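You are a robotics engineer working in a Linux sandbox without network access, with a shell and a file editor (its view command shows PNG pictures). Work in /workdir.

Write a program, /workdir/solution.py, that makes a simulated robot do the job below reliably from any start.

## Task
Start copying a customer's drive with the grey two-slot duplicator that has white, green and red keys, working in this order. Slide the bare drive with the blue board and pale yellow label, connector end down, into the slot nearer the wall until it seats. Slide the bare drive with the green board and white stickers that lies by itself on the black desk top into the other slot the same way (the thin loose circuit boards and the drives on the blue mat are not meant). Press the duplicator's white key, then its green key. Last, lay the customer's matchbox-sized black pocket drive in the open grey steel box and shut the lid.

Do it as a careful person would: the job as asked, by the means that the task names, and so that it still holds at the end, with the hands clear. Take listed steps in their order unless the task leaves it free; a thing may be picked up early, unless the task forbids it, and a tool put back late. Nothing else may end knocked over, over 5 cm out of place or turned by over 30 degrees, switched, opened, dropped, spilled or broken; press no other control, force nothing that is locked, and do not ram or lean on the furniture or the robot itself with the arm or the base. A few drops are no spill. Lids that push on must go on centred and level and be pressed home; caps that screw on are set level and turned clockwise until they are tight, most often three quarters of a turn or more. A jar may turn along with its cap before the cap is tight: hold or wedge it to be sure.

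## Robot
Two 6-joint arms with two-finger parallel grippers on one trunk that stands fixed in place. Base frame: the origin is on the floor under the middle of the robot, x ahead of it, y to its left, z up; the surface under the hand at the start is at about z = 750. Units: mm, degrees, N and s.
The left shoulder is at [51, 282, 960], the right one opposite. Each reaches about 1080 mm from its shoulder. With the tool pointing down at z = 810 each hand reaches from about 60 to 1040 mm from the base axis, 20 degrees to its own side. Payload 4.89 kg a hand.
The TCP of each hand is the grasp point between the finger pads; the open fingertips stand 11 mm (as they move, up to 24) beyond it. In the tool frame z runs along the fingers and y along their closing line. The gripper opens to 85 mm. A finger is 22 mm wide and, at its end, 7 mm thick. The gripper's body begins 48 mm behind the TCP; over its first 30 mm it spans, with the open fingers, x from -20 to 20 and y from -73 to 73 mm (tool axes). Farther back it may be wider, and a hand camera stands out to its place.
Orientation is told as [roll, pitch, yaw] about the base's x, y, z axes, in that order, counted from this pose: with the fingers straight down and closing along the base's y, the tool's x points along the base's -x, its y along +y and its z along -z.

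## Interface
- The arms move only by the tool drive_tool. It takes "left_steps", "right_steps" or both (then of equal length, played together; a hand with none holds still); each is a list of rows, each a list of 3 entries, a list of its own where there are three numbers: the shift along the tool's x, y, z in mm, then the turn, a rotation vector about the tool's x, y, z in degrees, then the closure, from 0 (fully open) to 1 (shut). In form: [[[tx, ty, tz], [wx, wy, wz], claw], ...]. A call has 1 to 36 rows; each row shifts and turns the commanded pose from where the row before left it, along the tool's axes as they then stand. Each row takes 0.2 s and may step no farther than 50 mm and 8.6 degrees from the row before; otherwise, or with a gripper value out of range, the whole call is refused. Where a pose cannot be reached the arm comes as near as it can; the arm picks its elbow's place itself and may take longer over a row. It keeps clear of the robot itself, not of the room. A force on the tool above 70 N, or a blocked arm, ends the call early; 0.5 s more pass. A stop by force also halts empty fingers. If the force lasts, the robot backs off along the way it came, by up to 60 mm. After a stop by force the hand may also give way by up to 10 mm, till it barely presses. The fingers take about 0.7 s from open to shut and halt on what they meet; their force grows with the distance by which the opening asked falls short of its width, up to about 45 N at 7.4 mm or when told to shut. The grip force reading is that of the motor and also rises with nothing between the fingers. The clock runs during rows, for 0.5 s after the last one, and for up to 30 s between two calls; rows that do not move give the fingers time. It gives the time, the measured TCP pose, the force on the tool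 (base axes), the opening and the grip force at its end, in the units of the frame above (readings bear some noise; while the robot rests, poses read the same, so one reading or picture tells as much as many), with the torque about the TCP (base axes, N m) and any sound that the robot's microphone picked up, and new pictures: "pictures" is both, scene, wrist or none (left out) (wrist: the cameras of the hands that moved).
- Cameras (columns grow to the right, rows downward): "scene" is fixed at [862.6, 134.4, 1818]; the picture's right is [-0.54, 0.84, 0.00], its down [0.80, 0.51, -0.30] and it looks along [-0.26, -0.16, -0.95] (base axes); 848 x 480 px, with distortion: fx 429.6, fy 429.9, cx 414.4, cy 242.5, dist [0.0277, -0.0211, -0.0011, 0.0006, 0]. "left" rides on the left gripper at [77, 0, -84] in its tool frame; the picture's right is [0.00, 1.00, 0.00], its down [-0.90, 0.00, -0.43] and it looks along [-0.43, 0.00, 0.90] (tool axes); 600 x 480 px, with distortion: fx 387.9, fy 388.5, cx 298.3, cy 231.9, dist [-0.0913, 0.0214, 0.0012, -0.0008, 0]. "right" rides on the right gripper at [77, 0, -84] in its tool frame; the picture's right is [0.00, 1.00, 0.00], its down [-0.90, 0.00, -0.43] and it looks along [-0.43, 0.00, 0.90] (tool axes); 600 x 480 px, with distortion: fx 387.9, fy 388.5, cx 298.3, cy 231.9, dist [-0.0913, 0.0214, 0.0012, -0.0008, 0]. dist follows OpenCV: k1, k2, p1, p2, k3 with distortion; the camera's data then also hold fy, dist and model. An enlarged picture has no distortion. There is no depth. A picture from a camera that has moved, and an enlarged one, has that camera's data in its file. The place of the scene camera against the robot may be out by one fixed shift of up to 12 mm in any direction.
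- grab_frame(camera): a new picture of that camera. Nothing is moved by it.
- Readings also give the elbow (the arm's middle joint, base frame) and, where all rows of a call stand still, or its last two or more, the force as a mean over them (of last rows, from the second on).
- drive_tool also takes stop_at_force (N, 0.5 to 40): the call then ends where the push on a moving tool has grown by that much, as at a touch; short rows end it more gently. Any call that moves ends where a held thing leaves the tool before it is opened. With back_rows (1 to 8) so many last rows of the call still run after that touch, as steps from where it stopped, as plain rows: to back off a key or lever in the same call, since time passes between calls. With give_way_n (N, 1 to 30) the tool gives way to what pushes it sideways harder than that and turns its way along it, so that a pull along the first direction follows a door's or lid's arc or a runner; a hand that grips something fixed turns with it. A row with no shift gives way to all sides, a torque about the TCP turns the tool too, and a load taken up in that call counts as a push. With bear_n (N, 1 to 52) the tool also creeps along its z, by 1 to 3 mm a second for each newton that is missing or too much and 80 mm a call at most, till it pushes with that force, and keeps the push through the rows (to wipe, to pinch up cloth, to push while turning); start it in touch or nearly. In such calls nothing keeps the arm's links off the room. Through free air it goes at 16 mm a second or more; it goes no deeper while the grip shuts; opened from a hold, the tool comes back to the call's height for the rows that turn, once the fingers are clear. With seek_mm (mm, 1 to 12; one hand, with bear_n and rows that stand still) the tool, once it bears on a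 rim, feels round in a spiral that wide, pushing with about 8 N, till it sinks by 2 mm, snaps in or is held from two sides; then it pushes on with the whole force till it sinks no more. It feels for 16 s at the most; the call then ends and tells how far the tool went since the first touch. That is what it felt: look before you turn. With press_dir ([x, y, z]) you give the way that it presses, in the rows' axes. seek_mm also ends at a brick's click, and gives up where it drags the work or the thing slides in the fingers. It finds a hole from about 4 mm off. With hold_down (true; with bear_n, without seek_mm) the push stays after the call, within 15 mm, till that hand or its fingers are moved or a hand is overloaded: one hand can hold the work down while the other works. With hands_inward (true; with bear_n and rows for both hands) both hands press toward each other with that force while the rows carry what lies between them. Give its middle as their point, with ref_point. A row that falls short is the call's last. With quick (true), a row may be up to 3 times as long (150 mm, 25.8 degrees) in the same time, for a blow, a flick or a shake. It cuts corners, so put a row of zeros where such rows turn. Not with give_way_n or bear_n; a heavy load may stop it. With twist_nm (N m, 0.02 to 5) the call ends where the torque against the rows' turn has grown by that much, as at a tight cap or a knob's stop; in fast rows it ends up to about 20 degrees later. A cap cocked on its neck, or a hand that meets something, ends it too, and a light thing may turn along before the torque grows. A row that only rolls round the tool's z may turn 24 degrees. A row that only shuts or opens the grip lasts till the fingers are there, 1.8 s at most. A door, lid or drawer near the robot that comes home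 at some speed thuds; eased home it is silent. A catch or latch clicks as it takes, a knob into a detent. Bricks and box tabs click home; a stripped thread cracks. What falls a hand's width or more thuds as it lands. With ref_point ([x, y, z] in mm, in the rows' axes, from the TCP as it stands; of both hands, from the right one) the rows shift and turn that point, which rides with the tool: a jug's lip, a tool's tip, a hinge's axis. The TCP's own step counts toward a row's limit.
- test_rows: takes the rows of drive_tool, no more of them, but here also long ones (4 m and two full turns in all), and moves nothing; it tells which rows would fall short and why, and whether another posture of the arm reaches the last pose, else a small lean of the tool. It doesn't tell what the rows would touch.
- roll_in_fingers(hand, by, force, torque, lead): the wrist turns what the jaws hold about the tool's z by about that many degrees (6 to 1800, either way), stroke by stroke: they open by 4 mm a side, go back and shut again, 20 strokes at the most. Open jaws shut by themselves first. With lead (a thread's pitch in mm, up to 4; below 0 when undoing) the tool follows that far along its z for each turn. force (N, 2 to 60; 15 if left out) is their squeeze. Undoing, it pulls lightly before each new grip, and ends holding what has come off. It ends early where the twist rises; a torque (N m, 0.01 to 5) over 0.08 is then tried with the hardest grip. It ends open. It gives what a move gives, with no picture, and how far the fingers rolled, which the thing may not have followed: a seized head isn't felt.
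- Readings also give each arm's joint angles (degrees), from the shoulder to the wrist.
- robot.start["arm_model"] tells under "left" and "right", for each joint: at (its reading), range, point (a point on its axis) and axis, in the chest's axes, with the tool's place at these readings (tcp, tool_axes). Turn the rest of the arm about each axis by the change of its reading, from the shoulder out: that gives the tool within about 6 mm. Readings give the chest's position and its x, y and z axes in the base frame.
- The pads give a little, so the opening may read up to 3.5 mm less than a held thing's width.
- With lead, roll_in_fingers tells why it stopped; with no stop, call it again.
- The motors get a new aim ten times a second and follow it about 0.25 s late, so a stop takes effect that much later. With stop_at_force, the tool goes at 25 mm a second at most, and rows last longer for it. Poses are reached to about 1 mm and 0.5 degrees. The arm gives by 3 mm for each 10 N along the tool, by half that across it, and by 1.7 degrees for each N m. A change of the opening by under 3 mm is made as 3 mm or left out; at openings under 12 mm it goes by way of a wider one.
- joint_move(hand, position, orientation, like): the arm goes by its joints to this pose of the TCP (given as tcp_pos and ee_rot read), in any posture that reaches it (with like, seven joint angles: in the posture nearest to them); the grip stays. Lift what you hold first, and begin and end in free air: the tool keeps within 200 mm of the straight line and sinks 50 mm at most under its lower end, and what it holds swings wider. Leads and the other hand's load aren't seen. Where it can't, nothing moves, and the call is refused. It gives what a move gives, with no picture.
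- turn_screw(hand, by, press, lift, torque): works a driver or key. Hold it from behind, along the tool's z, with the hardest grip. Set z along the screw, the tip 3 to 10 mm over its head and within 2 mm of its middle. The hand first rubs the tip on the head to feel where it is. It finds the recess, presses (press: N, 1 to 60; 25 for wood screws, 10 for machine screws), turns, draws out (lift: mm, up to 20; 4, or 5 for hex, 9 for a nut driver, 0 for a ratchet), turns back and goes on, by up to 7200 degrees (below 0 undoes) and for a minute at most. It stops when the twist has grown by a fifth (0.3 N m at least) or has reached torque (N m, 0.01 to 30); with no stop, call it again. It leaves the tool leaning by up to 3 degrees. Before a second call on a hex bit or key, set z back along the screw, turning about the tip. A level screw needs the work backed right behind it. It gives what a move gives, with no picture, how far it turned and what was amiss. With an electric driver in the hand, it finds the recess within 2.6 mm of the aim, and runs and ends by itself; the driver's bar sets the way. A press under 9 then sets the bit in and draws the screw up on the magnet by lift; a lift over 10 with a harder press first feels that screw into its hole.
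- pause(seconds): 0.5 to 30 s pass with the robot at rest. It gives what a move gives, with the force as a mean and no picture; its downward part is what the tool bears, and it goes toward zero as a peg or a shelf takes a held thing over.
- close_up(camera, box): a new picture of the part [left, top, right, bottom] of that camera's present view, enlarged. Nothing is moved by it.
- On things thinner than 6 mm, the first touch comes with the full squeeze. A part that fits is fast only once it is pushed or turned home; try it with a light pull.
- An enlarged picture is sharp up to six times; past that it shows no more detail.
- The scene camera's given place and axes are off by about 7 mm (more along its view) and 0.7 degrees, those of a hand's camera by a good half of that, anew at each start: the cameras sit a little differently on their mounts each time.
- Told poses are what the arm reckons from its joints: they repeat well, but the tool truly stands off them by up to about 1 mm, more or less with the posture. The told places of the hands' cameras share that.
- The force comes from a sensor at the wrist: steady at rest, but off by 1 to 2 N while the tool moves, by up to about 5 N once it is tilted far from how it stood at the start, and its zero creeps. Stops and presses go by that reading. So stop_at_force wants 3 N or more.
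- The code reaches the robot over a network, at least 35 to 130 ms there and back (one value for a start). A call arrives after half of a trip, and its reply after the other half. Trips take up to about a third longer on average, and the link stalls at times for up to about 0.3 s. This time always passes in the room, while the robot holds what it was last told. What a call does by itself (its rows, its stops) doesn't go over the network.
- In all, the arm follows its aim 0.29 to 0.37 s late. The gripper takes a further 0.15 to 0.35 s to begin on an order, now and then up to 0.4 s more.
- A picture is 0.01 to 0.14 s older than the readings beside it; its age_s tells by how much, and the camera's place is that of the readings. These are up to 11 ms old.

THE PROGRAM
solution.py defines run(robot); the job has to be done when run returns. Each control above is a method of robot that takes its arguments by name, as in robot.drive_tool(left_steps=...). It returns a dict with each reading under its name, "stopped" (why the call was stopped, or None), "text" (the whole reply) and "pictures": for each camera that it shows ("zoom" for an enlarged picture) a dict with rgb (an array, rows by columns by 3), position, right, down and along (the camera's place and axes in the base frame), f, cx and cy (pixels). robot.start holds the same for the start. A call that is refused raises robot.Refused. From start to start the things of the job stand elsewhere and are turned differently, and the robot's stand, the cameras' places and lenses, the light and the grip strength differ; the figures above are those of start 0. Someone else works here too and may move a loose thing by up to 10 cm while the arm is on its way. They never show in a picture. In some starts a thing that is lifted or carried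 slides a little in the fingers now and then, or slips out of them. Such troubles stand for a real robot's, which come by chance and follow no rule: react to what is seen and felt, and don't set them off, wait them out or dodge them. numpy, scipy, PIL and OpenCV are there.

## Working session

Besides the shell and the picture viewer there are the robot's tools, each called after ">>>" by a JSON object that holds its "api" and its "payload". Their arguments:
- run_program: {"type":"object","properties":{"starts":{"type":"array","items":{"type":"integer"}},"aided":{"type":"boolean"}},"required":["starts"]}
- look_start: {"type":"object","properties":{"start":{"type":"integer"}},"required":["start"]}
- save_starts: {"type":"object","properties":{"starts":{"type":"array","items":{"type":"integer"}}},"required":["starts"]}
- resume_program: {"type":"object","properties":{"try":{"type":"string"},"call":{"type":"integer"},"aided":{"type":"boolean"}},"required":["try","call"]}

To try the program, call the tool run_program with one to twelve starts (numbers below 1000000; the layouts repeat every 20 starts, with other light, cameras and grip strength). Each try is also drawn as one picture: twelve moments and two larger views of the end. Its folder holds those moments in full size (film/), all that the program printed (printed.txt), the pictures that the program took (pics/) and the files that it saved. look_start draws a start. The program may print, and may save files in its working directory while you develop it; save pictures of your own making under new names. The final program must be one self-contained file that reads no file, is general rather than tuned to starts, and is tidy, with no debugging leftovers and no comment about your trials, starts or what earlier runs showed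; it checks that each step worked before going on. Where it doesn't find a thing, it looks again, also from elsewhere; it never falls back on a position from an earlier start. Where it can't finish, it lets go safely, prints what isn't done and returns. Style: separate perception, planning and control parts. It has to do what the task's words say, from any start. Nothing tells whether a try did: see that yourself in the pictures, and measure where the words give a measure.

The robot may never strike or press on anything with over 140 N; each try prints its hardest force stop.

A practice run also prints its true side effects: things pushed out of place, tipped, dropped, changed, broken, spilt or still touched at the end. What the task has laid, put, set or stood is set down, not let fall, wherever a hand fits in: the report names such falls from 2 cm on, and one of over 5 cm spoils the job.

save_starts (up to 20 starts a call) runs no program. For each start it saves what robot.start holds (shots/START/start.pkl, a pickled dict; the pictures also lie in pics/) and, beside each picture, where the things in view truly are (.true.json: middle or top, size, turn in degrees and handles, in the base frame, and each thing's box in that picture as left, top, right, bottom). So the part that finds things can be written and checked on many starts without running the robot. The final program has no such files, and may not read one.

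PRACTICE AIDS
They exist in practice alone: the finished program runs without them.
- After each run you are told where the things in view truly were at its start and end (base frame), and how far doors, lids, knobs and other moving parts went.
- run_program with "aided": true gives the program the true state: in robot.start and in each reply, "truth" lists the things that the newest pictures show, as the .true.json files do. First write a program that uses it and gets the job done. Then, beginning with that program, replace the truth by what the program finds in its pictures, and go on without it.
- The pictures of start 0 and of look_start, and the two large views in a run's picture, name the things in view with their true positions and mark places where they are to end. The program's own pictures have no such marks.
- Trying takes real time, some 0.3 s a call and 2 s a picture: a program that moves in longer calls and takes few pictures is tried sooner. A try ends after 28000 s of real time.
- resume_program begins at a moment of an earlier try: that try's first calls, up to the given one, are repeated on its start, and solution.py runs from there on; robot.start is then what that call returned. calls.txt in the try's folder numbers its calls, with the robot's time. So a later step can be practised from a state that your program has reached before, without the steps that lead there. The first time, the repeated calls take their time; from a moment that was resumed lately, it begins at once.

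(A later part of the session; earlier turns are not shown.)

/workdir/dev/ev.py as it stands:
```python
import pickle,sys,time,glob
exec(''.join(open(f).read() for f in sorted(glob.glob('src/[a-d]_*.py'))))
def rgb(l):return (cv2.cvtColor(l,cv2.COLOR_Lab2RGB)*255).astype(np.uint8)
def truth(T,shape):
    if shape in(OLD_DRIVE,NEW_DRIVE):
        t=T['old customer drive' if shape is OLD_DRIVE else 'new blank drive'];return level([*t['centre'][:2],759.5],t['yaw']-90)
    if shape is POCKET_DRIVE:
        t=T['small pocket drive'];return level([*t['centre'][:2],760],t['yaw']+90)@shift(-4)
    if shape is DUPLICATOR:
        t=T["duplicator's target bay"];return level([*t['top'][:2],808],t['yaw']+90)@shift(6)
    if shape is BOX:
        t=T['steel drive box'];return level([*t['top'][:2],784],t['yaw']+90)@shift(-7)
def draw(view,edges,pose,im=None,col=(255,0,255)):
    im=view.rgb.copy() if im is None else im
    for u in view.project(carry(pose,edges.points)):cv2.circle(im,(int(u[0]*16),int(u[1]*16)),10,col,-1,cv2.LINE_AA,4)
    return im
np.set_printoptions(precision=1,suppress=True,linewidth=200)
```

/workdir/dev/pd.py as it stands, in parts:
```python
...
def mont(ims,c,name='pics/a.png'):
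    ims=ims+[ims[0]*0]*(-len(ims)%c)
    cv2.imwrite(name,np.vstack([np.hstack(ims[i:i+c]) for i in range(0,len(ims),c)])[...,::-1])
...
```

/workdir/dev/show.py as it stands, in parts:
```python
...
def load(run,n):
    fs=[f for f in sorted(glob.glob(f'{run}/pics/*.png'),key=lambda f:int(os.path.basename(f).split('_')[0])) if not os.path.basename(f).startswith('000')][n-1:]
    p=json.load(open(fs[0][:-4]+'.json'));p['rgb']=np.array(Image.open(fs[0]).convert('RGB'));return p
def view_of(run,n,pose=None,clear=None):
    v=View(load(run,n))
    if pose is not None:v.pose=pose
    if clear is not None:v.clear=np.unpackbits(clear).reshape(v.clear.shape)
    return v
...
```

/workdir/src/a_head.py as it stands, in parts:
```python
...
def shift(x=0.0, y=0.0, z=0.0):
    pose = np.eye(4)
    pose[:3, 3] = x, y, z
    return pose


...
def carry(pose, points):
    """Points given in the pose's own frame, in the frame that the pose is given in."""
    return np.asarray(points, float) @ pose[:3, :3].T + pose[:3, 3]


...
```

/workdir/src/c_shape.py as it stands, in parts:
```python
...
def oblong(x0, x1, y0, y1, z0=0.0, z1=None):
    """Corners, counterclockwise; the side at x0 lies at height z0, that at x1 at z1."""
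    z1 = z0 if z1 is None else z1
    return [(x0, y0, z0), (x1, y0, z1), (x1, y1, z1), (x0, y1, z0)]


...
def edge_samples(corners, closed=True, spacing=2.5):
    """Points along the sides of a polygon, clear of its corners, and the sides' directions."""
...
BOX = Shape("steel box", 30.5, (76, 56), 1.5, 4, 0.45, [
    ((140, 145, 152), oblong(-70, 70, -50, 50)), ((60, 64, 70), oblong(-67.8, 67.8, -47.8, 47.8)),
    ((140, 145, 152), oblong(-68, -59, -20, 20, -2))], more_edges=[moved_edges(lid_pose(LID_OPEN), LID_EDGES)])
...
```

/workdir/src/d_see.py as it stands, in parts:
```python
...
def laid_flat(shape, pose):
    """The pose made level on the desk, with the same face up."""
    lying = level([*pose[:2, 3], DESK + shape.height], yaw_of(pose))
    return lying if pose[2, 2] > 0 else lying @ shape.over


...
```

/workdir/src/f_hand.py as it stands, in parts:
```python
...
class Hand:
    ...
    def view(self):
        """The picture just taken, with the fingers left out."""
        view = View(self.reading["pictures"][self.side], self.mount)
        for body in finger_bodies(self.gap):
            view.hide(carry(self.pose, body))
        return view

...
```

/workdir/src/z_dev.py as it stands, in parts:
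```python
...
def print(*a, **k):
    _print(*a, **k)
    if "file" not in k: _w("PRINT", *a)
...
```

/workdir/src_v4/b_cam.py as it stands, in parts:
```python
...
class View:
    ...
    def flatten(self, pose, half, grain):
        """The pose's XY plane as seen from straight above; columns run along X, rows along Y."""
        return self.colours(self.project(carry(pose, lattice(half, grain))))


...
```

```bash
cd /workdir; ls; ls runs | tail -20; ls dev; cat dev/pd.py; cat dev/monkey2.py; cat dev/monkey.py; cat dev/crop.py
```

```text
build.sh
dev
pics
runs
shots
solution.py
src
src_v1
src_v2
src_v3
src_v4
start0
tab.py
027_start117
027_start118
028_start216
028_start217
028_start218
028_start219
028_start220
028_start221
029_start222
029_start223
029_start224
029_start225
029_start226
029_start228
030_start216
030_start217
030_start218
030_start219
030_start220
030_start221
B.pkl
D.pkl
R26.npy
R29.npy
R30.npy
base.py
cal.py
col.py
collect.py
crop.py
disp.py
ev.py
exp2.py
exp3.py
exp4.py
flip.py
kin.py
lib.py
mean.pkl
monkey.py
monkey2.py
mont.py
pd.py
res1.py
show.py
t1.py
t10.py
t11.py
t12.py
t13.py
t14.py
t15.py
t16.py
t17.py
t18.py
t19.py
t2.py
t20.py
t21.py
t22.py
t23.py
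t24.py
t25.py
t26.py
t27.py
t28.py
t29.py
t3.py
t30.py
t31.py
t32.py
t33.py
t34.py
t35.py
t36.py
t37.py
t4.py
t5.py
t6.py
t7.py
t8.py
t9.py
tab2.py
x20.npy
exec(open('dev/show.py').read().split("if __name__")[0])
def dataset():
    out=[]
    for run in sorted(glob.glob('runs/029_*')):
        if not os.path.exists(run+'/data.pkl'): continue
        for d in pickle.load(open(run+'/data.pkl','rb')):
            d['run']=run; out.append(d)
    return out
def tpose(t):
    return level([*t["centre"][:2], t["centre"][2]+5], t["yaw"]+90)@shift(-4)
def crop(v,P,half=40,size=150):
    u=v.project(np.array(P,float));h=half*v.scale(np.array(P,float));s=size/2
    M=np.array([[s/h,0,s-s/h*u[0]],[0,s/h,s-s/h*u[1]]]);return cv2.warpAffine(v.rgb,M,(size,size),flags=cv2.INTER_CUBIC)
def mont(ims,c,name='pics/a.png'):
    ims=ims+[ims[0]*0]*(-len(ims)%c)
    cv2.imwrite(name,np.vstack([np.hstack(ims[i:i+c]) for i in range(0,len(ims),c)])[...,::-1])
def tpose(t):
    if t['tilt']>150: return level([*t["centre"][:2], t["centre"][2]+5], t["yaw"]-90)@shift(-4)
    return level([*t["centre"][:2], t["centre"][2]+5], t["yaw"]+90)@shift(-4)
def visible(v,d):
    "rough: not hidden by fingers, lid, or picture border"
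    P=tpose(d['T']);c=np.unpackbits(d['clear']).reshape(v.clear.shape).copy();keep=v.clear;v.clear=c
    if 'box' in d and d['box'] is not None:
        v.hide(carry(d['box']@lid_pose(110),block((0,150),(-50,50),(0,2))))
        v.hide(carry(d['box'],BOX.corners))
    s=v.shows(v.project(carry(P,lattice((22,15),2)))).mean();v.clear=keep;return s
def extra():
    "surveys and fits of the pocket drive from other runs"
    out=[]
    for run in sorted(glob.glob('runs/02[78]_*')):
        if not os.path.exists(run+'/surveys.pkl'): continue
        for p,place,clear,pose,T in pickle.load(open(run+'/surveys.pkl','rb')):
            t=T.get('small pocket drive');b=T.get('steel drive box_top')
            if t and np.hypot(*(place-t['centre'][:2]))<120:
                out.append(dict(run=run,p=p,kind='other',clear=clear,pose=pose,T=t,place=place,box=level([*b['top'][:2],780.5],b['yaw']+90)@shift(-7) if b else None))
    return out

def _run(robot):
    rnd = random.Random(str(robot.start["left_tcp_pos"]) + str(robot.start["pictures"]["scene"]["position"]))
    ph = "stow_pocket_drive"
    drops = [(POCKET_DRIVE, ph, rnd.uniform(0.12, 0.4), 6), (POCKET_DRIVE, ph, rnd.uniform(0.1, 0.5), 6), (POCKET_DRIVE, ph, rnd.choice([-5, -6]), 6), (POCKET_DRIVE, ph, -4, 6)]
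    _S["drop"], _S["more"] = drops[0], drops[1:]
    job = Job(robot)
    def prep():
        job.right.park(); job.left.park()
        job.desk.last_seen.update(job.scout.overview([DUPLICATOR, OLD_DRIVE, NEW_DRIVE, POCKET_DRIVE, BOX])); job.right.calibrate()
    job.achieve("prep", prep)
    Scout.SWEEP = Scout.SWEEP[:1]
    job.ATTEMPTS = 1; lost = 0
    for i in range(10):
        if job.achieve("stow", job.stow_pocket_drive): print("stowed"); break
        lost += "not found" in open("log.txt").read().split("PRINT")[-1]
        if lost: break

def _run(robot):
    rnd = random.Random(str(robot.start["left_tcp_pos"]) + str(robot.start["pictures"]["scene"]["position"]))
    shape = rnd.choice([OLD_DRIVE, NEW_DRIVE])
    phase = rnd.choice(["fetch_drive"] * 4 + ["enter_slot"] * 2 + ["swing_drive"])
    _S["drop"] = (shape, phase, rnd.uniform(0.7 if phase == "swing_drive" else 0.2, 1.0), 1 if phase == "enter_slot" else 8)
    print("monkey", shape.name, phase, round(_S["drop"][2], 2))
    job = Job(robot)
    steps = [("look", job.prepare), ("blue", lambda: job.load_drive(OLD_DRIVE, FAR_SLOT)), ("green", lambda: job.load_drive(NEW_DRIVE, NEAR_SLOT))][:2 if shape is OLD_DRIVE else 3]
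    job.ATTEMPTS = 5
    while steps and job.achieve(*steps[0]): steps.pop(0)
    print("left", [s[0] for s in steps], read_display(job.scout.inspect_duplicator(job.left), job.desk[DUPLICATOR]))
# crop.py run:n:x,y,z ... : enlarged crops round a point (no marks)
exec(open('dev/show.py').read().split("if __name__")[0])
ims=[]
for a in sys.argv[1:]:
    r,n,*p=a.split(':');run=glob.glob('runs/'+r+'*')[0];v=view_of(run,int(n))
    P=np.array(list(map(float,p[0].split(','))));u=v.project(P);h=(float(p[1]) if len(p)>1 else 55)*v.scale(P)
    M=np.array([[150/h,0,150-150/h*u[0]],[0,150/h,150-150/h*u[1]]]);im=cv2.warpAffine(v.rgb,M,(300,300),flags=cv2.INTER_CUBIC)
    cv2.putText(im,r[-3:]+':'+n,(3,15),0,.5,(255,255,0),1);ims.append(im)
c=min(6,len(ims));ims+=[ims[0]*0]*(-len(ims)%c)
cv2.imwrite('pics/a.png',np.vstack([np.hstack(ims[i:i+c]) for i in range(0,len(ims),c)])[...,::-1])
```

```bash
cd /workdir; cat dev/show.py; grep -n "DROP\|PRINT\|survey" runs/030_start221/log.txt | cut -c1-150 | head -40; python - <<'E'
import pickle,numpy as np
np.set_printoptions(precision=0,suppress=True)
for r in ('030_start221','030_start217','027_start116'):
    print(r)
    for p,place,clear,pose,T in pickle.load(open('runs/'+r+'/surveys.pkl','rb')):
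        t=T.get('small pocket drive')
        if t and t['tilt']>20 and t['tilt']<160: print(p,place,pose[:3,3],t['centre'],t['yaw'],t['tilt'])
E
```

```text
# show.py run n1 n2 ... : pictures of these calls with the fitted edges
exec(open('dev/ev.py').read())
import json,os
from PIL import Image
def load(run,n):
    fs=[f for f in sorted(glob.glob(f'{run}/pics/*.png'),key=lambda f:int(os.path.basename(f).split('_')[0])) if not os.path.basename(f).startswith('000')][n-1:]
    p=json.load(open(fs[0][:-4]+'.json'));p['rgb']=np.array(Image.open(fs[0]).convert('RGB'));return p
def view_of(run,n,pose=None,clear=None):
    v=View(load(run,n))
    if pose is not None:v.pose=pose
    if clear is not None:v.clear=np.unpackbits(clear).reshape(v.clear.shape)
    return v
SH={s.name:s for s in(OLD_DRIVE,NEW_DRIVE,POCKET_DRIVE,DUPLICATOR,BOX,COVER,POCKET_BACK,SHUT_BOX)}
if __name__=='__main__':
    run=glob.glob('runs/'+sys.argv[1]+'*')[0];F=pickle.load(open(run+'/fits.pkl','rb'));ims=[]
    for n in map(int,sys.argv[2:]):
        im=load(run,n)['rgb'].copy()
        for m,name,g,p,c,vp in F:
            if m==n:
                v=view_of(run,n,vp,c);im=draw(v,SH[name].edges,p,im)
                im[(v.clear-cv2.erode(v.clear,np.ones((3,3))))>0]=255,255,0
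        cv2.putText(im,str(n),(5,20),0,.7,(255,255,0),2);ims.append(cv2.resize(im,(600,480)) if im.shape[1]!=600 else im)
    c=min(3,len(ims));ims+=[ims[0]*0]*(-len(ims)%c)
    cv2.imwrite('pics/a.png',np.vstack([np.hstack(ims[i:i+c]) for i in range(0,len(ims),c)])[...,::-1])
31:#30 t79 r move<set_out<survey n18 [ 750.7 -157.9 1000. ] [ 0.2 -3.9 -0.3] F [0.  0.3 0.1] gap 85.2 0.0 
45:DROP pocket drive stow_pocket_drive 7 of 25
50:PRINT Setback while trying to stow: the pocket drive slipped out of the fingers
62:#55 t121 r move<set_out<survey n8 [ 614.9 -164.2 1000.8] [ 0.1 -0.2  0. ] F [-0.3  0.2  0.2] gap 43.5 0.1 
85:DROP pocket drive stow_pocket_drive 4 of 19
90:PRINT Setback while trying to stow: the pocket drive slipped out of the fingers
102:#80 t164 r move<set_out<survey n8 [ 555.9 -174.5 1000.8] [-0.2  0.  -0.1] F [-0.5  0.   0.2] gap 43.5 0.0 
114:DROP pocket drive stow_pocket_drive 14 of 19
119:PRINT Setback while trying to stow: the pocket drive slipped out of the fingers
133:#100 t204 r move<set_out<survey n8 [ 393.2 -162.7 1000.5] [ 0.1 10.6 -0.1] F [0.  0.  0.3] gap 43.5 0.1 
152:DROP pocket drive stow_pocket_drive 4 of 8
157:PRINT Setback while trying to stow: the pocket drive slipped out of the fingers
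169:#125 t245 r move<set_out<survey n8 [ 376.5 -135.3  999.4] [-0.1 11.8  0.1] F [-0.8  0.5  0. ] gap 43.5 0.1 
170:#128 t278 r move<set_out<survey n7 [ 324.1 -136.   883.1] [ -0.2 -18.    0.1] F [0.  0.1 0.2] gap 43.5 0.0 
172:#133 t310 r move<set_out<survey n11 [ 363.8 -203.7  883.1] [  0.  -18.1  60. ] F [-0.7  0.6  1. ] gap 43.5 0.0 
176:#139 t342 r move<set_out<survey n10 [ 412.7  -70.  1000. ] [-0.2  8.7  0.2] F [-0.5  0.1  0.1] gap 46.5 0.0 
177:#142 t374 r move<set_out<survey n3 [ 376.7 -135.1 1000.1] [ 0.1 11.8 -0.1] F [-0.3  0.4  0.3] gap 46.5 0.2 
178:#145 t402 r move<set_out<survey n7 [ 322.7 -135.2  883. ] [ -0.2 -17.6   0. ] F [-0.1  0.6  0.3] gap 46.5 0.1 
180:#150 t437 r move<set_out<survey n11 [ 363.6 -204.6  882.6] [  0.1 -18.1  59.8] F [-0.4  0.3  1.1] gap 46.5 0.1 
184:PRINT Setback while trying to stow: the right hand has no way to its goal
196:#159 t484 r move<set_out<survey n18 [ 413.4  -69.6 1000.2] [0.2 8.6 0.2] F [-0.7  0.4  0.5] gap 0.0 28.7 
197:#162 t516 r move<set_out<survey n3 [ 376.9 -135.  1000.2] [-0.1 11.8 -0.2] F [-0.6  0.2  0.2] gap 0.0 29.5 
198:#165 t549 r move<set_out<survey n7 [ 322.8 -135.6  882.8] [ -0.1 -17.7  -0.1] F [-0.3  0.5  1.1] gap 0.0 28.5 
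203:#171 t586 r move<set_out<survey n5 [ 366.9 -177.3 1000.5] [ 0.1 12.7  0.1] F [-0.8  0.   0.6] gap 45.6 0.0 
204:#174 t618 r move<set_out<survey n3 [ 377.2 -135.8  999.2] [-0.3 11.9  0. ] F [-0.6 -0.1  0. ] gap 45.6 0.1 
205:#177 t651 r move<set_out<survey n7 [ 323.6 -135.1  883.5] [  0.1 -17.9  -0.2] F [-0.3  0.5  0.7] gap 45.6 0.2 
207:#182 t678 r move<set_out<survey n11 [ 363.2 -204.   882.8] [ -0.2 -17.7  60.2] F [-0.5  0.6  1. ] gap 45.6 0.0 
210:PRINT Setback while trying to stow: the right hand has no way to its goal
221:#191 t725 r move<set_out<survey n18 [ 413.5  -70.2 1000. ] [-0.1  8.7 -0.1] F [-0.5  0.4  0.8] gap 0.0 28.1 
222:#194 t757 r move<set_out<survey n3 [ 376.5 -135.7  999.7] [ 0.  11.9  0.3] F [-0.3  0.5  0.3] gap 0.0 28.3 
223:#197 t790 r move<set_out<survey n7 [ 323.9 -135.3  883.1] [  0.  -18.   -0.3] F [0.  0.7 0.8] gap 0.0 28.2 
227:#203 t823 r move<set_out<survey n5 [ 366.9 -177.6 1000. ] [-0.1 12.6 -0.1] F [-0.8  0.5  0.7] gap 45.9 0.1 
228:#206 t856 r move<set_out<survey n3 [ 376.3 -135.3  999.9] [ 0.1 12.   0. ] F [-0.5  0.1  0.7] gap 45.9 0.0 
229:#209 t888 r move<set_out<survey n7 [ 324.4 -136.3  882.3] [ -0.1 -18.2   0.1] F [-0.2  0.3  1. ] gap 45.9 0.1 
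231:#214 t922 r move<set_out<survey n11 [ 363.  -204.7  883.2] [  0.  -18.1  60.2] F [-0.4  0.3  1.3] gap 45.9 0.0 
235:PRINT Setback while trying to stow: the right hand has no way to its goal
245:#223 t964 r move<set_out<survey n18 [ 412.7  -69.2 1000.2] [ 0.1  9.  -0.1] F [-0.9  0.3  0.6] gap 0.0 27.0 
246:#226 t996 r move<set_out<survey n3 [ 376.6 -135.4 1000.1] [ 0.2 11.6 -0.1] F [-0.9  0.6  0.6] gap 0.0 26.8 
247:#229 t1030 r move<set_out<survey n7 [ 323.2 -135.7  882.5] [ -0.2 -17.9   0.1] F [-0.5  0.5  1.1] gap 0.0 27.0 
252:#235 t1065 r move<set_out<survey n5 [ 367.1 -177.3 1000.2] [ 0.  12.7  0. ] F [-1.   0.2  1. ] gap 45.9 0.1 
030_start221
26 [ 403. -136.] [ 319. -134. 1093.] [409.0, -166.0, 765.0] -73.0 90
27 [ 403. -136.] [ 228. -135.  936.] [409.0, -166.0, 765.0] -73.0 90
28 [ 403. -136.] [ 313. -286.  936.] [409.0, -166.0, 765.0] -73.0 90
29 [453. -70.] [ 350.  -69. 1090.] [409.0, -166.0, 765.0] -73.0 90
30 [ 403. -136.] [ 320. -134. 1093.] [409.0, -166.0, 765.0] -73.0 90
31 [ 403. -136.] [ 226. -134.  936.] [409.0, -166.0, 765.0] -73.0 90
32 [ 403. -136.] [ 313. -287.  935.] [409.0, -166.0, 765.0] -73.0 90
34 [453. -70.] [ 351.  -69. 1090.] [409.0, -166.0, 765.0] -73.0 90
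35 [ 403. -136.] [ 320. -133. 1094.] [409.0, -166.0, 765.0] -73.0 90
36 [ 403. -136.] [ 226. -134.  936.] [409.0, -166.0, 765.0] -73.0 90
37 [ 389. -178.] [ 311. -176. 1095.] [409.0, -166.0, 765.0] -73.0 90
38 [ 403. -136.] [ 320. -134. 1094.] [409.0, -166.0, 765.0] -73.0 90
39 [ 403. -136.] [ 227. -133.  936.] [409.0, -166.0, 765.0] -73.0 90
40 [ 403. -136.] [ 313. -286.  936.] [409.0, -166.0, 765.0] -73.0 90
42 [454. -70.] [ 352.  -68. 1091.] [409.0, -166.0, 765.0] -73.0 90
43 [ 403. -136.] [ 319. -134. 1093.] [409.0, -166.0, 765.0] -73.0 90
44 [ 403. -136.] [ 227. -134.  936.] [409.0, -166.0, 765.0] -73.0 90
45 [ 390. -178.] [ 311. -176. 1094.] [409.0, -166.0, 765.0] -73.0 90
46 [ 403. -136.] [ 320. -134. 1094.] [409.0, -166.0, 765.0] -73.0 90
47 [ 403. -136.] [ 227. -135.  935.] [409.0, -166.0, 765.0] -73.0 90
48 [ 403. -136.] [ 313. -287.  936.] [409.0, -166.0, 765.0] -73.0 90
50 [453. -69.] [ 351.  -68. 1091.] [409.0, -166.0, 765.0] -73.0 90
51 [ 403. -136.] [ 319. -134. 1093.] [409.0, -166.0, 765.0] -73.0 90
52 [ 403. -136.] [ 227. -134.  936.] [409.0, -166.0, 765.0] -73.0 90
53 [ 390. -178.] [ 311. -176. 1095.] [409.0, -166.0, 765.0] -73.0 90
54 [ 403. -136.] [ 320. -135. 1094.] [409.0, -166.0, 765.0] -73.0 90
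55 [ 403. -136.] [ 227. -135.  936.] [409.0, -166.0, 765.0] -73.0 90
56 [ 403. -136.] [ 313. -287.  935.] [409.0, -166.0, 765.0] -73.0 90
57 [ 403. -136.] [316.  16. 935.] [409.0, -166.0, 765.0] -73.0 90
59 [ 455. -123.] [ 353. -122. 1091.] [409.0, -166.0, 765.0] -73.0 90
60 [ 403. -136.] [ 319. -134. 1093.] [409.0, -166.0, 765.0] -73.0 90
61 [ 403. -136.] [ 226. -134.  936.] [409.0, -166.0, 765.0] -73.0 90
62 [ 403. -136.] [ 312. -287.  936.] [409.0, -166.0, 765.0] -73.0 90
63 [ 329. -117.] [ 266. -116. 1097.] [409.0, -166.0, 765.0] -73.0 90
64 [ 403. -136.] [ 320. -134. 1093.] [409.0, -166.0, 765.0] -73.0 90
65 [ 403. -136.] [ 227. -134.  936.] [409.0, -166.0, 765.0] -73.0 90
66 [ 403. -136.] [ 312. -286.  936.] [409.0, -166.0, 765.0] -73.0 90
68 [ 329. -117.] [ 265. -115. 1096.] [409.0, -166.0, 765.0] -73.0 90
69 [ 403. -136.] [ 319. -133. 1094.] [409.0, -166.0, 765.0] -73.0 90
70 [ 403. -136.] [ 226. -133.  936.] [409.0, -166.0, 765.0] -73.0 90
71 [443. -33.] [ 344.  -31. 1091.] [409.0, -166.0, 765.0] -73.0 90
72 [ 403. -136.] [ 320. -134. 1094.] [409.0, -166.0, 765.0] -73.0 90
73 [ 403. -136.] [ 227. -135.  936.] [409.0, -166.0, 765.0] -73.0 90
74 [ 403. -136.] [ 313. -286.  935.] [409.0, -166.0, 765.0] -73.0 90
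75 [ 403. -136.] [316.  16. 936.] [409.0, -166.0, 765.0] -73.0 90
030_start217
35 [414.   1.] [ 328.    7. 1090.] [428.0, 21.0, 771.0] -65.0 60
36 [414.   1.] [241.   7. 933.] [428.0, 21.0, 771.0] -65.0 60
37 [414.   1.] [ 324. -147.  933.] [428.0, 21.0, 771.0] -65.0 60
38 [329. -27.] [ 266.  -22. 1093.] [428.0, 21.0, 771.0] -65.0 60
39 [414.   1.] [ 329.    7. 1089.] [428.0, 21.0, 771.0] -65.0 60
40 [414.   1.] [241.   7. 934.] [428.0, 21.0, 771.0] -65.0 60
42 [433. -97.] [ 340.  -90. 1089.] [428.0, 21.0, 771.0] -65.0 60
43 [414.   1.] [ 328.    7. 1090.] [428.0, 21.0, 771.0] -65.0 60
44 [414.   1.] [241.   6. 932.] [428.0, 21.0, 771.0] -65.0 60
45 [414.   1.] [ 324. -147.  933.] [428.0, 21.0, 771.0] -65.0 60
46 [464. -14.] [ 359.   -8. 1086.] [428.0, 21.0, 771.0] -65.0 60
47 [414.   1.] [ 328.    6. 1091.] [428.0, 21.0, 771.0] -65.0 60
48 [414.   1.] [241.   7. 932.] [428.0, 21.0, 771.0] -65.0 60
49 [414.   1.] [ 324. -146.  932.] [428.0, 21.0, 771.0] -65.0 60
51 [330. -27.] [ 267.  -23. 1094.] [428.0, 21.0, 771.0] -64.0 61
52 [414.   1.] [ 328.    6. 1090.] [428.0, 21.0, 771.0] -64.0 61
53 [414.   1.] [241.   7. 933.] [428.0, 21.0, 771.0] -64.0 61
54 [414.   1.] [ 323. -146.  933.] [428.0, 21.0, 771.0] -64.0 61
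55 [464. -15.] [ 360.   -9. 1086.] [428.0, 21.0, 771.0] -64.0 61
56 [414.   1.] [ 329.    6. 1091.] [428.0, 21.0, 771.0] -64.0 61
57 [414.   1.] [241.   8. 932.] [428.0, 21.0, 771.0] -64.0 61
58 [414.   1.] [ 324. -146.  933.] [428.0, 21.0, 771.0] -64.0 61
60 [330. -27.] [ 267.  -21. 1094.] [428.0, 21.0, 771.0] -64.0 61
61 [414.   1.] [ 329.    6. 1089.] [428.0, 21.0, 771.0] -64.0 61
62 [414.   1.] [241.   6. 933.] [428.0, 21.0, 771.0] -64.0 61
63 [414.   1.] [ 323. -146.  933.] [428.0, 21.0, 771.0] -64.0 61
64 [464. -14.] [ 361.   -8. 1087.] [428.0, 21.0, 771.0] -64.0 61
65 [414.   1.] [ 328.    7. 1090.] [428.0, 21.0, 771.0] -64.0 61
66 [414.   1.] [241.   7. 932.] [428.0, 21.0, 771.0] -64.0 61
027_start116Traceback (most recent call last):
  File "<stdin>", line 5, in <module>
FileNotFoundError: [Errno 2] No such file or directory: 'runs/027_start116/surveys.pkl'
```

```bash
cd /workdir; python dev/crop.py 030_start221:25:409,-166,765:70 030_start221:26:409,-166,765:70 030_start221:27:409,-166,765:70 030_start221:28:409,-166,765:70 030_start217:34:428,21,771:70 030_start217:35:428,21,771:70 030_start217:36:428,21,771:70 030_start217:37:428,21,771:70 027_start116:52:378,-79,765:70 027_start116:53:378,-79,765:70 027_start116:54:378,-79,765:70 027_start116:59:378,-79,765:70
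```

```text
(no output)
```

View /workdir/pics/a.png

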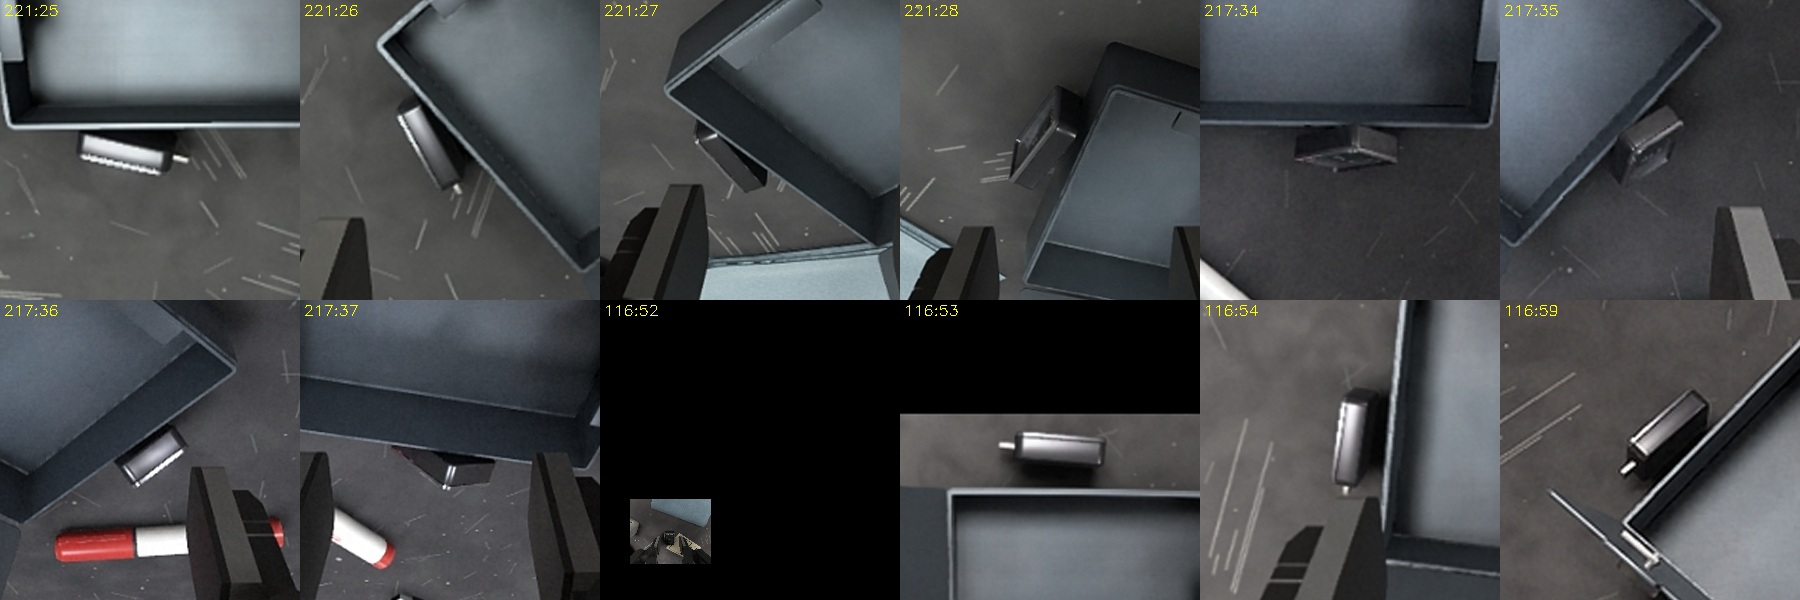

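```bash
cd /workdir; cp -r src src_v5; cat dev/ev.py; python - <<'E'
exec(open('dev/pd.py').read())
# list all box lookout views of the runs with pocket-drive drops
for run in sorted(glob.glob('runs/030_*')+glob.glob('runs/028_*')+['runs/027_start116']):
    F=pickle.load(open(run+'/fits.pkl','rb'));seen={}
    for m,name,g,p,c,vp in F:
        if name=='steel box' and vp[2,3]>1100: seen[m]=(p,vp)
    print(run,[(m,int((np.linalg.inv(p)@vp)[1,3])) for m,(p,vp) in seen.items()])
E
```

```text
import pickle,sys,time,glob
exec(''.join(open(f).read() for f in sorted(glob.glob('src/[a-d]_*.py'))))
def rgb(l):return (cv2.cvtColor(l,cv2.COLOR_Lab2RGB)*255).astype(np.uint8)
def truth(T,shape):
    if shape in(OLD_DRIVE,NEW_DRIVE):
        t=T['old customer drive' if shape is OLD_DRIVE else 'new blank drive'];return level([*t['centre'][:2],759.5],t['yaw']-90)
    if shape is POCKET_DRIVE:
        t=T['small pocket drive'];return level([*t['centre'][:2],760],t['yaw']+90)@shift(-4)
    if shape is DUPLICATOR:
        t=T["duplicator's target bay"];return level([*t['top'][:2],808],t['yaw']+90)@shift(6)
    if shape is BOX:
        t=T['steel drive box'];return level([*t['top'][:2],784],t['yaw']+90)@shift(-7)
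def draw(view,edges,pose,im=None,col=(255,0,255)):
    im=view.rgb.copy() if im is None else im
    for u in view.project(carry(pose,edges.points)):cv2.circle(im,(int(u[0]*16),int(u[1]*16)),10,col,-1,cv2.LINE_AA,4)
    return im
np.set_printoptions(precision=1,suppress=True,linewidth=200)
runs/027_start116 [(3, 297), (36, -46), (43, -43), (47, -43), (53, -43), (67, -44), (81, -43), (95, -43), (109, -43)]
runs/028_start216 [(3, 73), (10, -27), (14, -44), (18, -41), (21, -45), (24, -57), (28, -61), (34, 42), (38, -65), (39, -43), (42, -43), (45, 41)]
runs/028_start217 [(3, 98), (10, -48), (14, -42)]
runs/028_start218 [(3, -347), (10, -39), (14, 44)]
runs/028_start219 [(3, 103), (10, -39), (14, 43), (19, 43), (23, -41), (26, 44), (30, -40), (35, -40), (40, -40), (45, -40), (50, -40)]
runs/028_start220 [(3, 280), (10, 55), (14, -43), (18, -41), (22, -43), (27, 46), (32, -41), (37, -41), (42, 46), (47, 46), (52, 45)]
runs/028_start221 [(3, 4), (10, -54), (14, 45), (18, 44), (21, 44), (25, 44), (33, 44), (40, 44), (47, 43), (52, -42), (58, -43)]
runs/030_start216 [(3, 74), (10, -26), (14, -41), (18, -40), (22, -93), (23, 41), (27, 160)]
runs/030_start217 [(3, 98), (10, -48), (14, -44), (18, -40), (22, -46), (26, -45), (30, -42), (34, -41), (41, -41), (50, -42), (59, -41)]
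runs/030_start218 [(3, 348), (10, -38), (14, 43), (18, 44), (22, 43), (26, 42)]
runs/030_start219 [(3, 103), (10, -40), (14, 44), (18, 44), (27, 108)]
runs/030_start220 [(3, 280), (10, 57), (14, -42), (18, -42), (21, -40), (25, -44)]
runs/030_start221 [(3, 4), (10, -52), (14, 43), (18, 44), (21, 44), (25, 43), (33, -41), (41, -42), (49, -43), (58, 47), (67, 45)]
```

```bash
cd /workdir; cat > dev/t38.py <<'E'
exec(open('dev/pd.py').read())
import re
def surroundings(view, box):
    lab = view.flatten(box @ shift(z=-10), (110, 90), 1.0)
    return cv2.GaussianBlur(np.log(lab[..., 0] + 8), (0, 0), 1.5)
ims=[]
for run in sorted(glob.glob('runs/030_*')+glob.glob('runs/028_*')+['runs/027_start116']):
    F=pickle.load(open(run+'/fits.pkl','rb'));seen={}
    for m,name,g,p,c,vp in F:
        if name=='steel box' and vp[2,3]>1100 and m>12: seen[m]=(laid_flat(BOX,p),vp,c)
    first={}
    for m,(p,vp,c) in seen.items():
        side=(np.linalg.inv(p)@vp)[1,3]
        if not 38<abs(side)<50: continue
        v=view_of(run,m,vp,c);s=surroundings(v,p);k=side>0
        if k not in first: first[k]=(m,s);continue
        d=s-first[k][1];d=np.abs(d-np.median(d))
        e=cv2.GaussianBlur(d,(0,0),7)
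        pts,dirs=edge_samples(oblong(-84,84,-64,64))
        val=e[np.int32(pts[:,1]+90),np.int32(pts[:,0]+110)];i=val.argmax()
        print(run,first[k][0],m,'max %.3f med %.3f'%(val[i],np.median(val)),carry(p,pts[i])[:2])
        im=np.dstack([np.uint8(np.clip(d*500,0,255))]*3);cv2.circle(im,(int(pts[i,0]+110),int(pts[i,1]+90)),4,(255,0,0),1)
        cv2.putText(im,f'{run[5:8]}{run[-3:]}:{m} {val[i]:.2f}',(3,12),0,.4,(255,255,0),1);ims.append(im)
mont(ims,8)
E
python dev/t38.py
```

```text
runs/027_start116 36 43 max 0.047 med 0.012 [335.3  60.5]
runs/027_start116 36 47 max 0.051 med 0.013 [335.   60.1]
runs/027_start116 36 53 max 0.700 med 0.018 [379.6 -74. ]
runs/027_start116 36 67 max 0.713 med 0.018 [379.5 -74.1]
runs/027_start116 36 81 max 0.718 med 0.017 [379.7 -74. ]
runs/027_start116 36 95 max 0.716 med 0.018 [379.6 -74.1]
runs/027_start116 36 109 max 0.694 med 0.017 [379.6 -74.1]
runs/028_start216 14 18 max 0.017 med 0.008 [419.2  46.1]
runs/028_start216 14 21 max 0.409 med 0.016 [451.8   6. ]
runs/028_start216 14 39 max 0.377 med 0.030 [391.9 -25.9]
runs/028_start216 14 42 max 0.083 med 0.030 [285.9  69.3]
runs/028_start216 34 45 max 0.420 med 0.041 [389.4 -25.9]
runs/028_start219 14 19 max 0.032 med 0.010 [380.3 -85.4]
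runs/028_start219 14 26 max 0.020 med 0.008 [416.2 -67.3]
runs/028_start219 23 30 max 0.014 med 0.005 [426.6 -70.9]
runs/028_start219 23 35 max 0.010 med 0.006 [360.3 -94.9]
runs/028_start219 23 40 max 0.012 med 0.007 [ 292.9 -128. ]
runs/028_start219 23 45 max 0.008 med 0.005 [403.5 -74.1]
runs/028_start219 23 50 max 0.011 med 0.007 [378.3 -86.4]
runs/028_start220 14 18 max 0.026 med 0.013 [ 473.7 -187.1]
runs/028_start220 14 22 max 0.018 med 0.011 [455.2 -17.4]
runs/028_start220 14 32 max 0.027 med 0.013 [ 476.1 -187.4]
runs/028_start220 14 37 max 0.033 med 0.013 [ 476.1 -187.4]
runs/028_start220 27 42 max 0.023 med 0.011 [361.  -33.7]
runs/028_start220 27 47 max 0.021 med 0.013 [372.7 -11.9]
runs/028_start220 27 52 max 0.020 med 0.012 [ 363.8 -179.7]
runs/028_start221 14 18 max 0.015 med 0.008 [392.1 -13.2]
runs/028_start221 14 21 max 0.025 med 0.007 [ 429.7 -149.5]
runs/028_start221 14 25 max 0.479 med 0.007 [ 408.9 -167.6]
runs/028_start221 14 33 max 0.625 med 0.010 [ 359.2 -209.9]
runs/028_start221 14 40 max 0.026 med 0.008 [386.7 -18.3]
runs/028_start221 14 47 max 0.024 med 0.009 [419.8 -25.9]
runs/028_start221 52 58 max 0.014 med 0.007 [394.5 -11.8]
runs/030_start216 14 18 max 0.013 med 0.006 [352.3  54.5]
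runs/030_start217 14 18 max 0.019 med 0.010 [433.8  20. ]
runs/030_start217 14 22 max 0.581 med 0.282 [376.4  70.3]
runs/030_start217 14 26 max 0.574 med 0.279 [376.2  70.2]
runs/030_start217 14 30 max 0.034 med 0.009 [435.3  18.5]
runs/030_start217 14 34 max 0.316 med 0.008 [439.1  15.1]
runs/030_start217 14 41 max 0.305 med 0.008 [439.2  15.2]
runs/030_start217 14 50 max 0.315 med 0.009 [439.6  15.2]
runs/030_start217 14 59 max 0.306 med 0.009 [440.  15.]
runs/030_start218 14 18 max 0.011 med 0.006 [445.2 -97. ]
runs/030_start218 14 22 max 0.288 med 0.008 [451.4 -67.9]
runs/030_start218 14 26 max 0.027 med 0.006 [401.3  11.8]
runs/030_start219 14 18 max 0.029 med 0.008 [375.8 -87.9]
runs/030_start220 14 18 max 0.039 med 0.016 [403.1 -13.8]
runs/030_start220 14 21 max 0.283 med 0.015 [ 483.9 -115. ]
runs/030_start220 14 25 max 0.039 med 0.015 [485.2 -97.1]
runs/030_start221 14 18 max 0.014 med 0.008 [419.8 -25.8]
runs/030_start221 14 21 max 0.032 med 0.008 [ 422.1 -156.2]
runs/030_start221 14 25 max 0.589 med 0.008 [ 414.5 -162.8]
runs/030_start221 33 41 max 0.021 med 0.008 [ 411.  -166.1]
runs/030_start221 33 49 max 0.024 med 0.007 [ 422.5 -156.5]
runs/030_start221 14 58 max 0.566 med 0.036 [ 409.7 -167.8]
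runs/030_start221 14 67 max 0.554 med 0.031 [ 412.3 -166. ]
```

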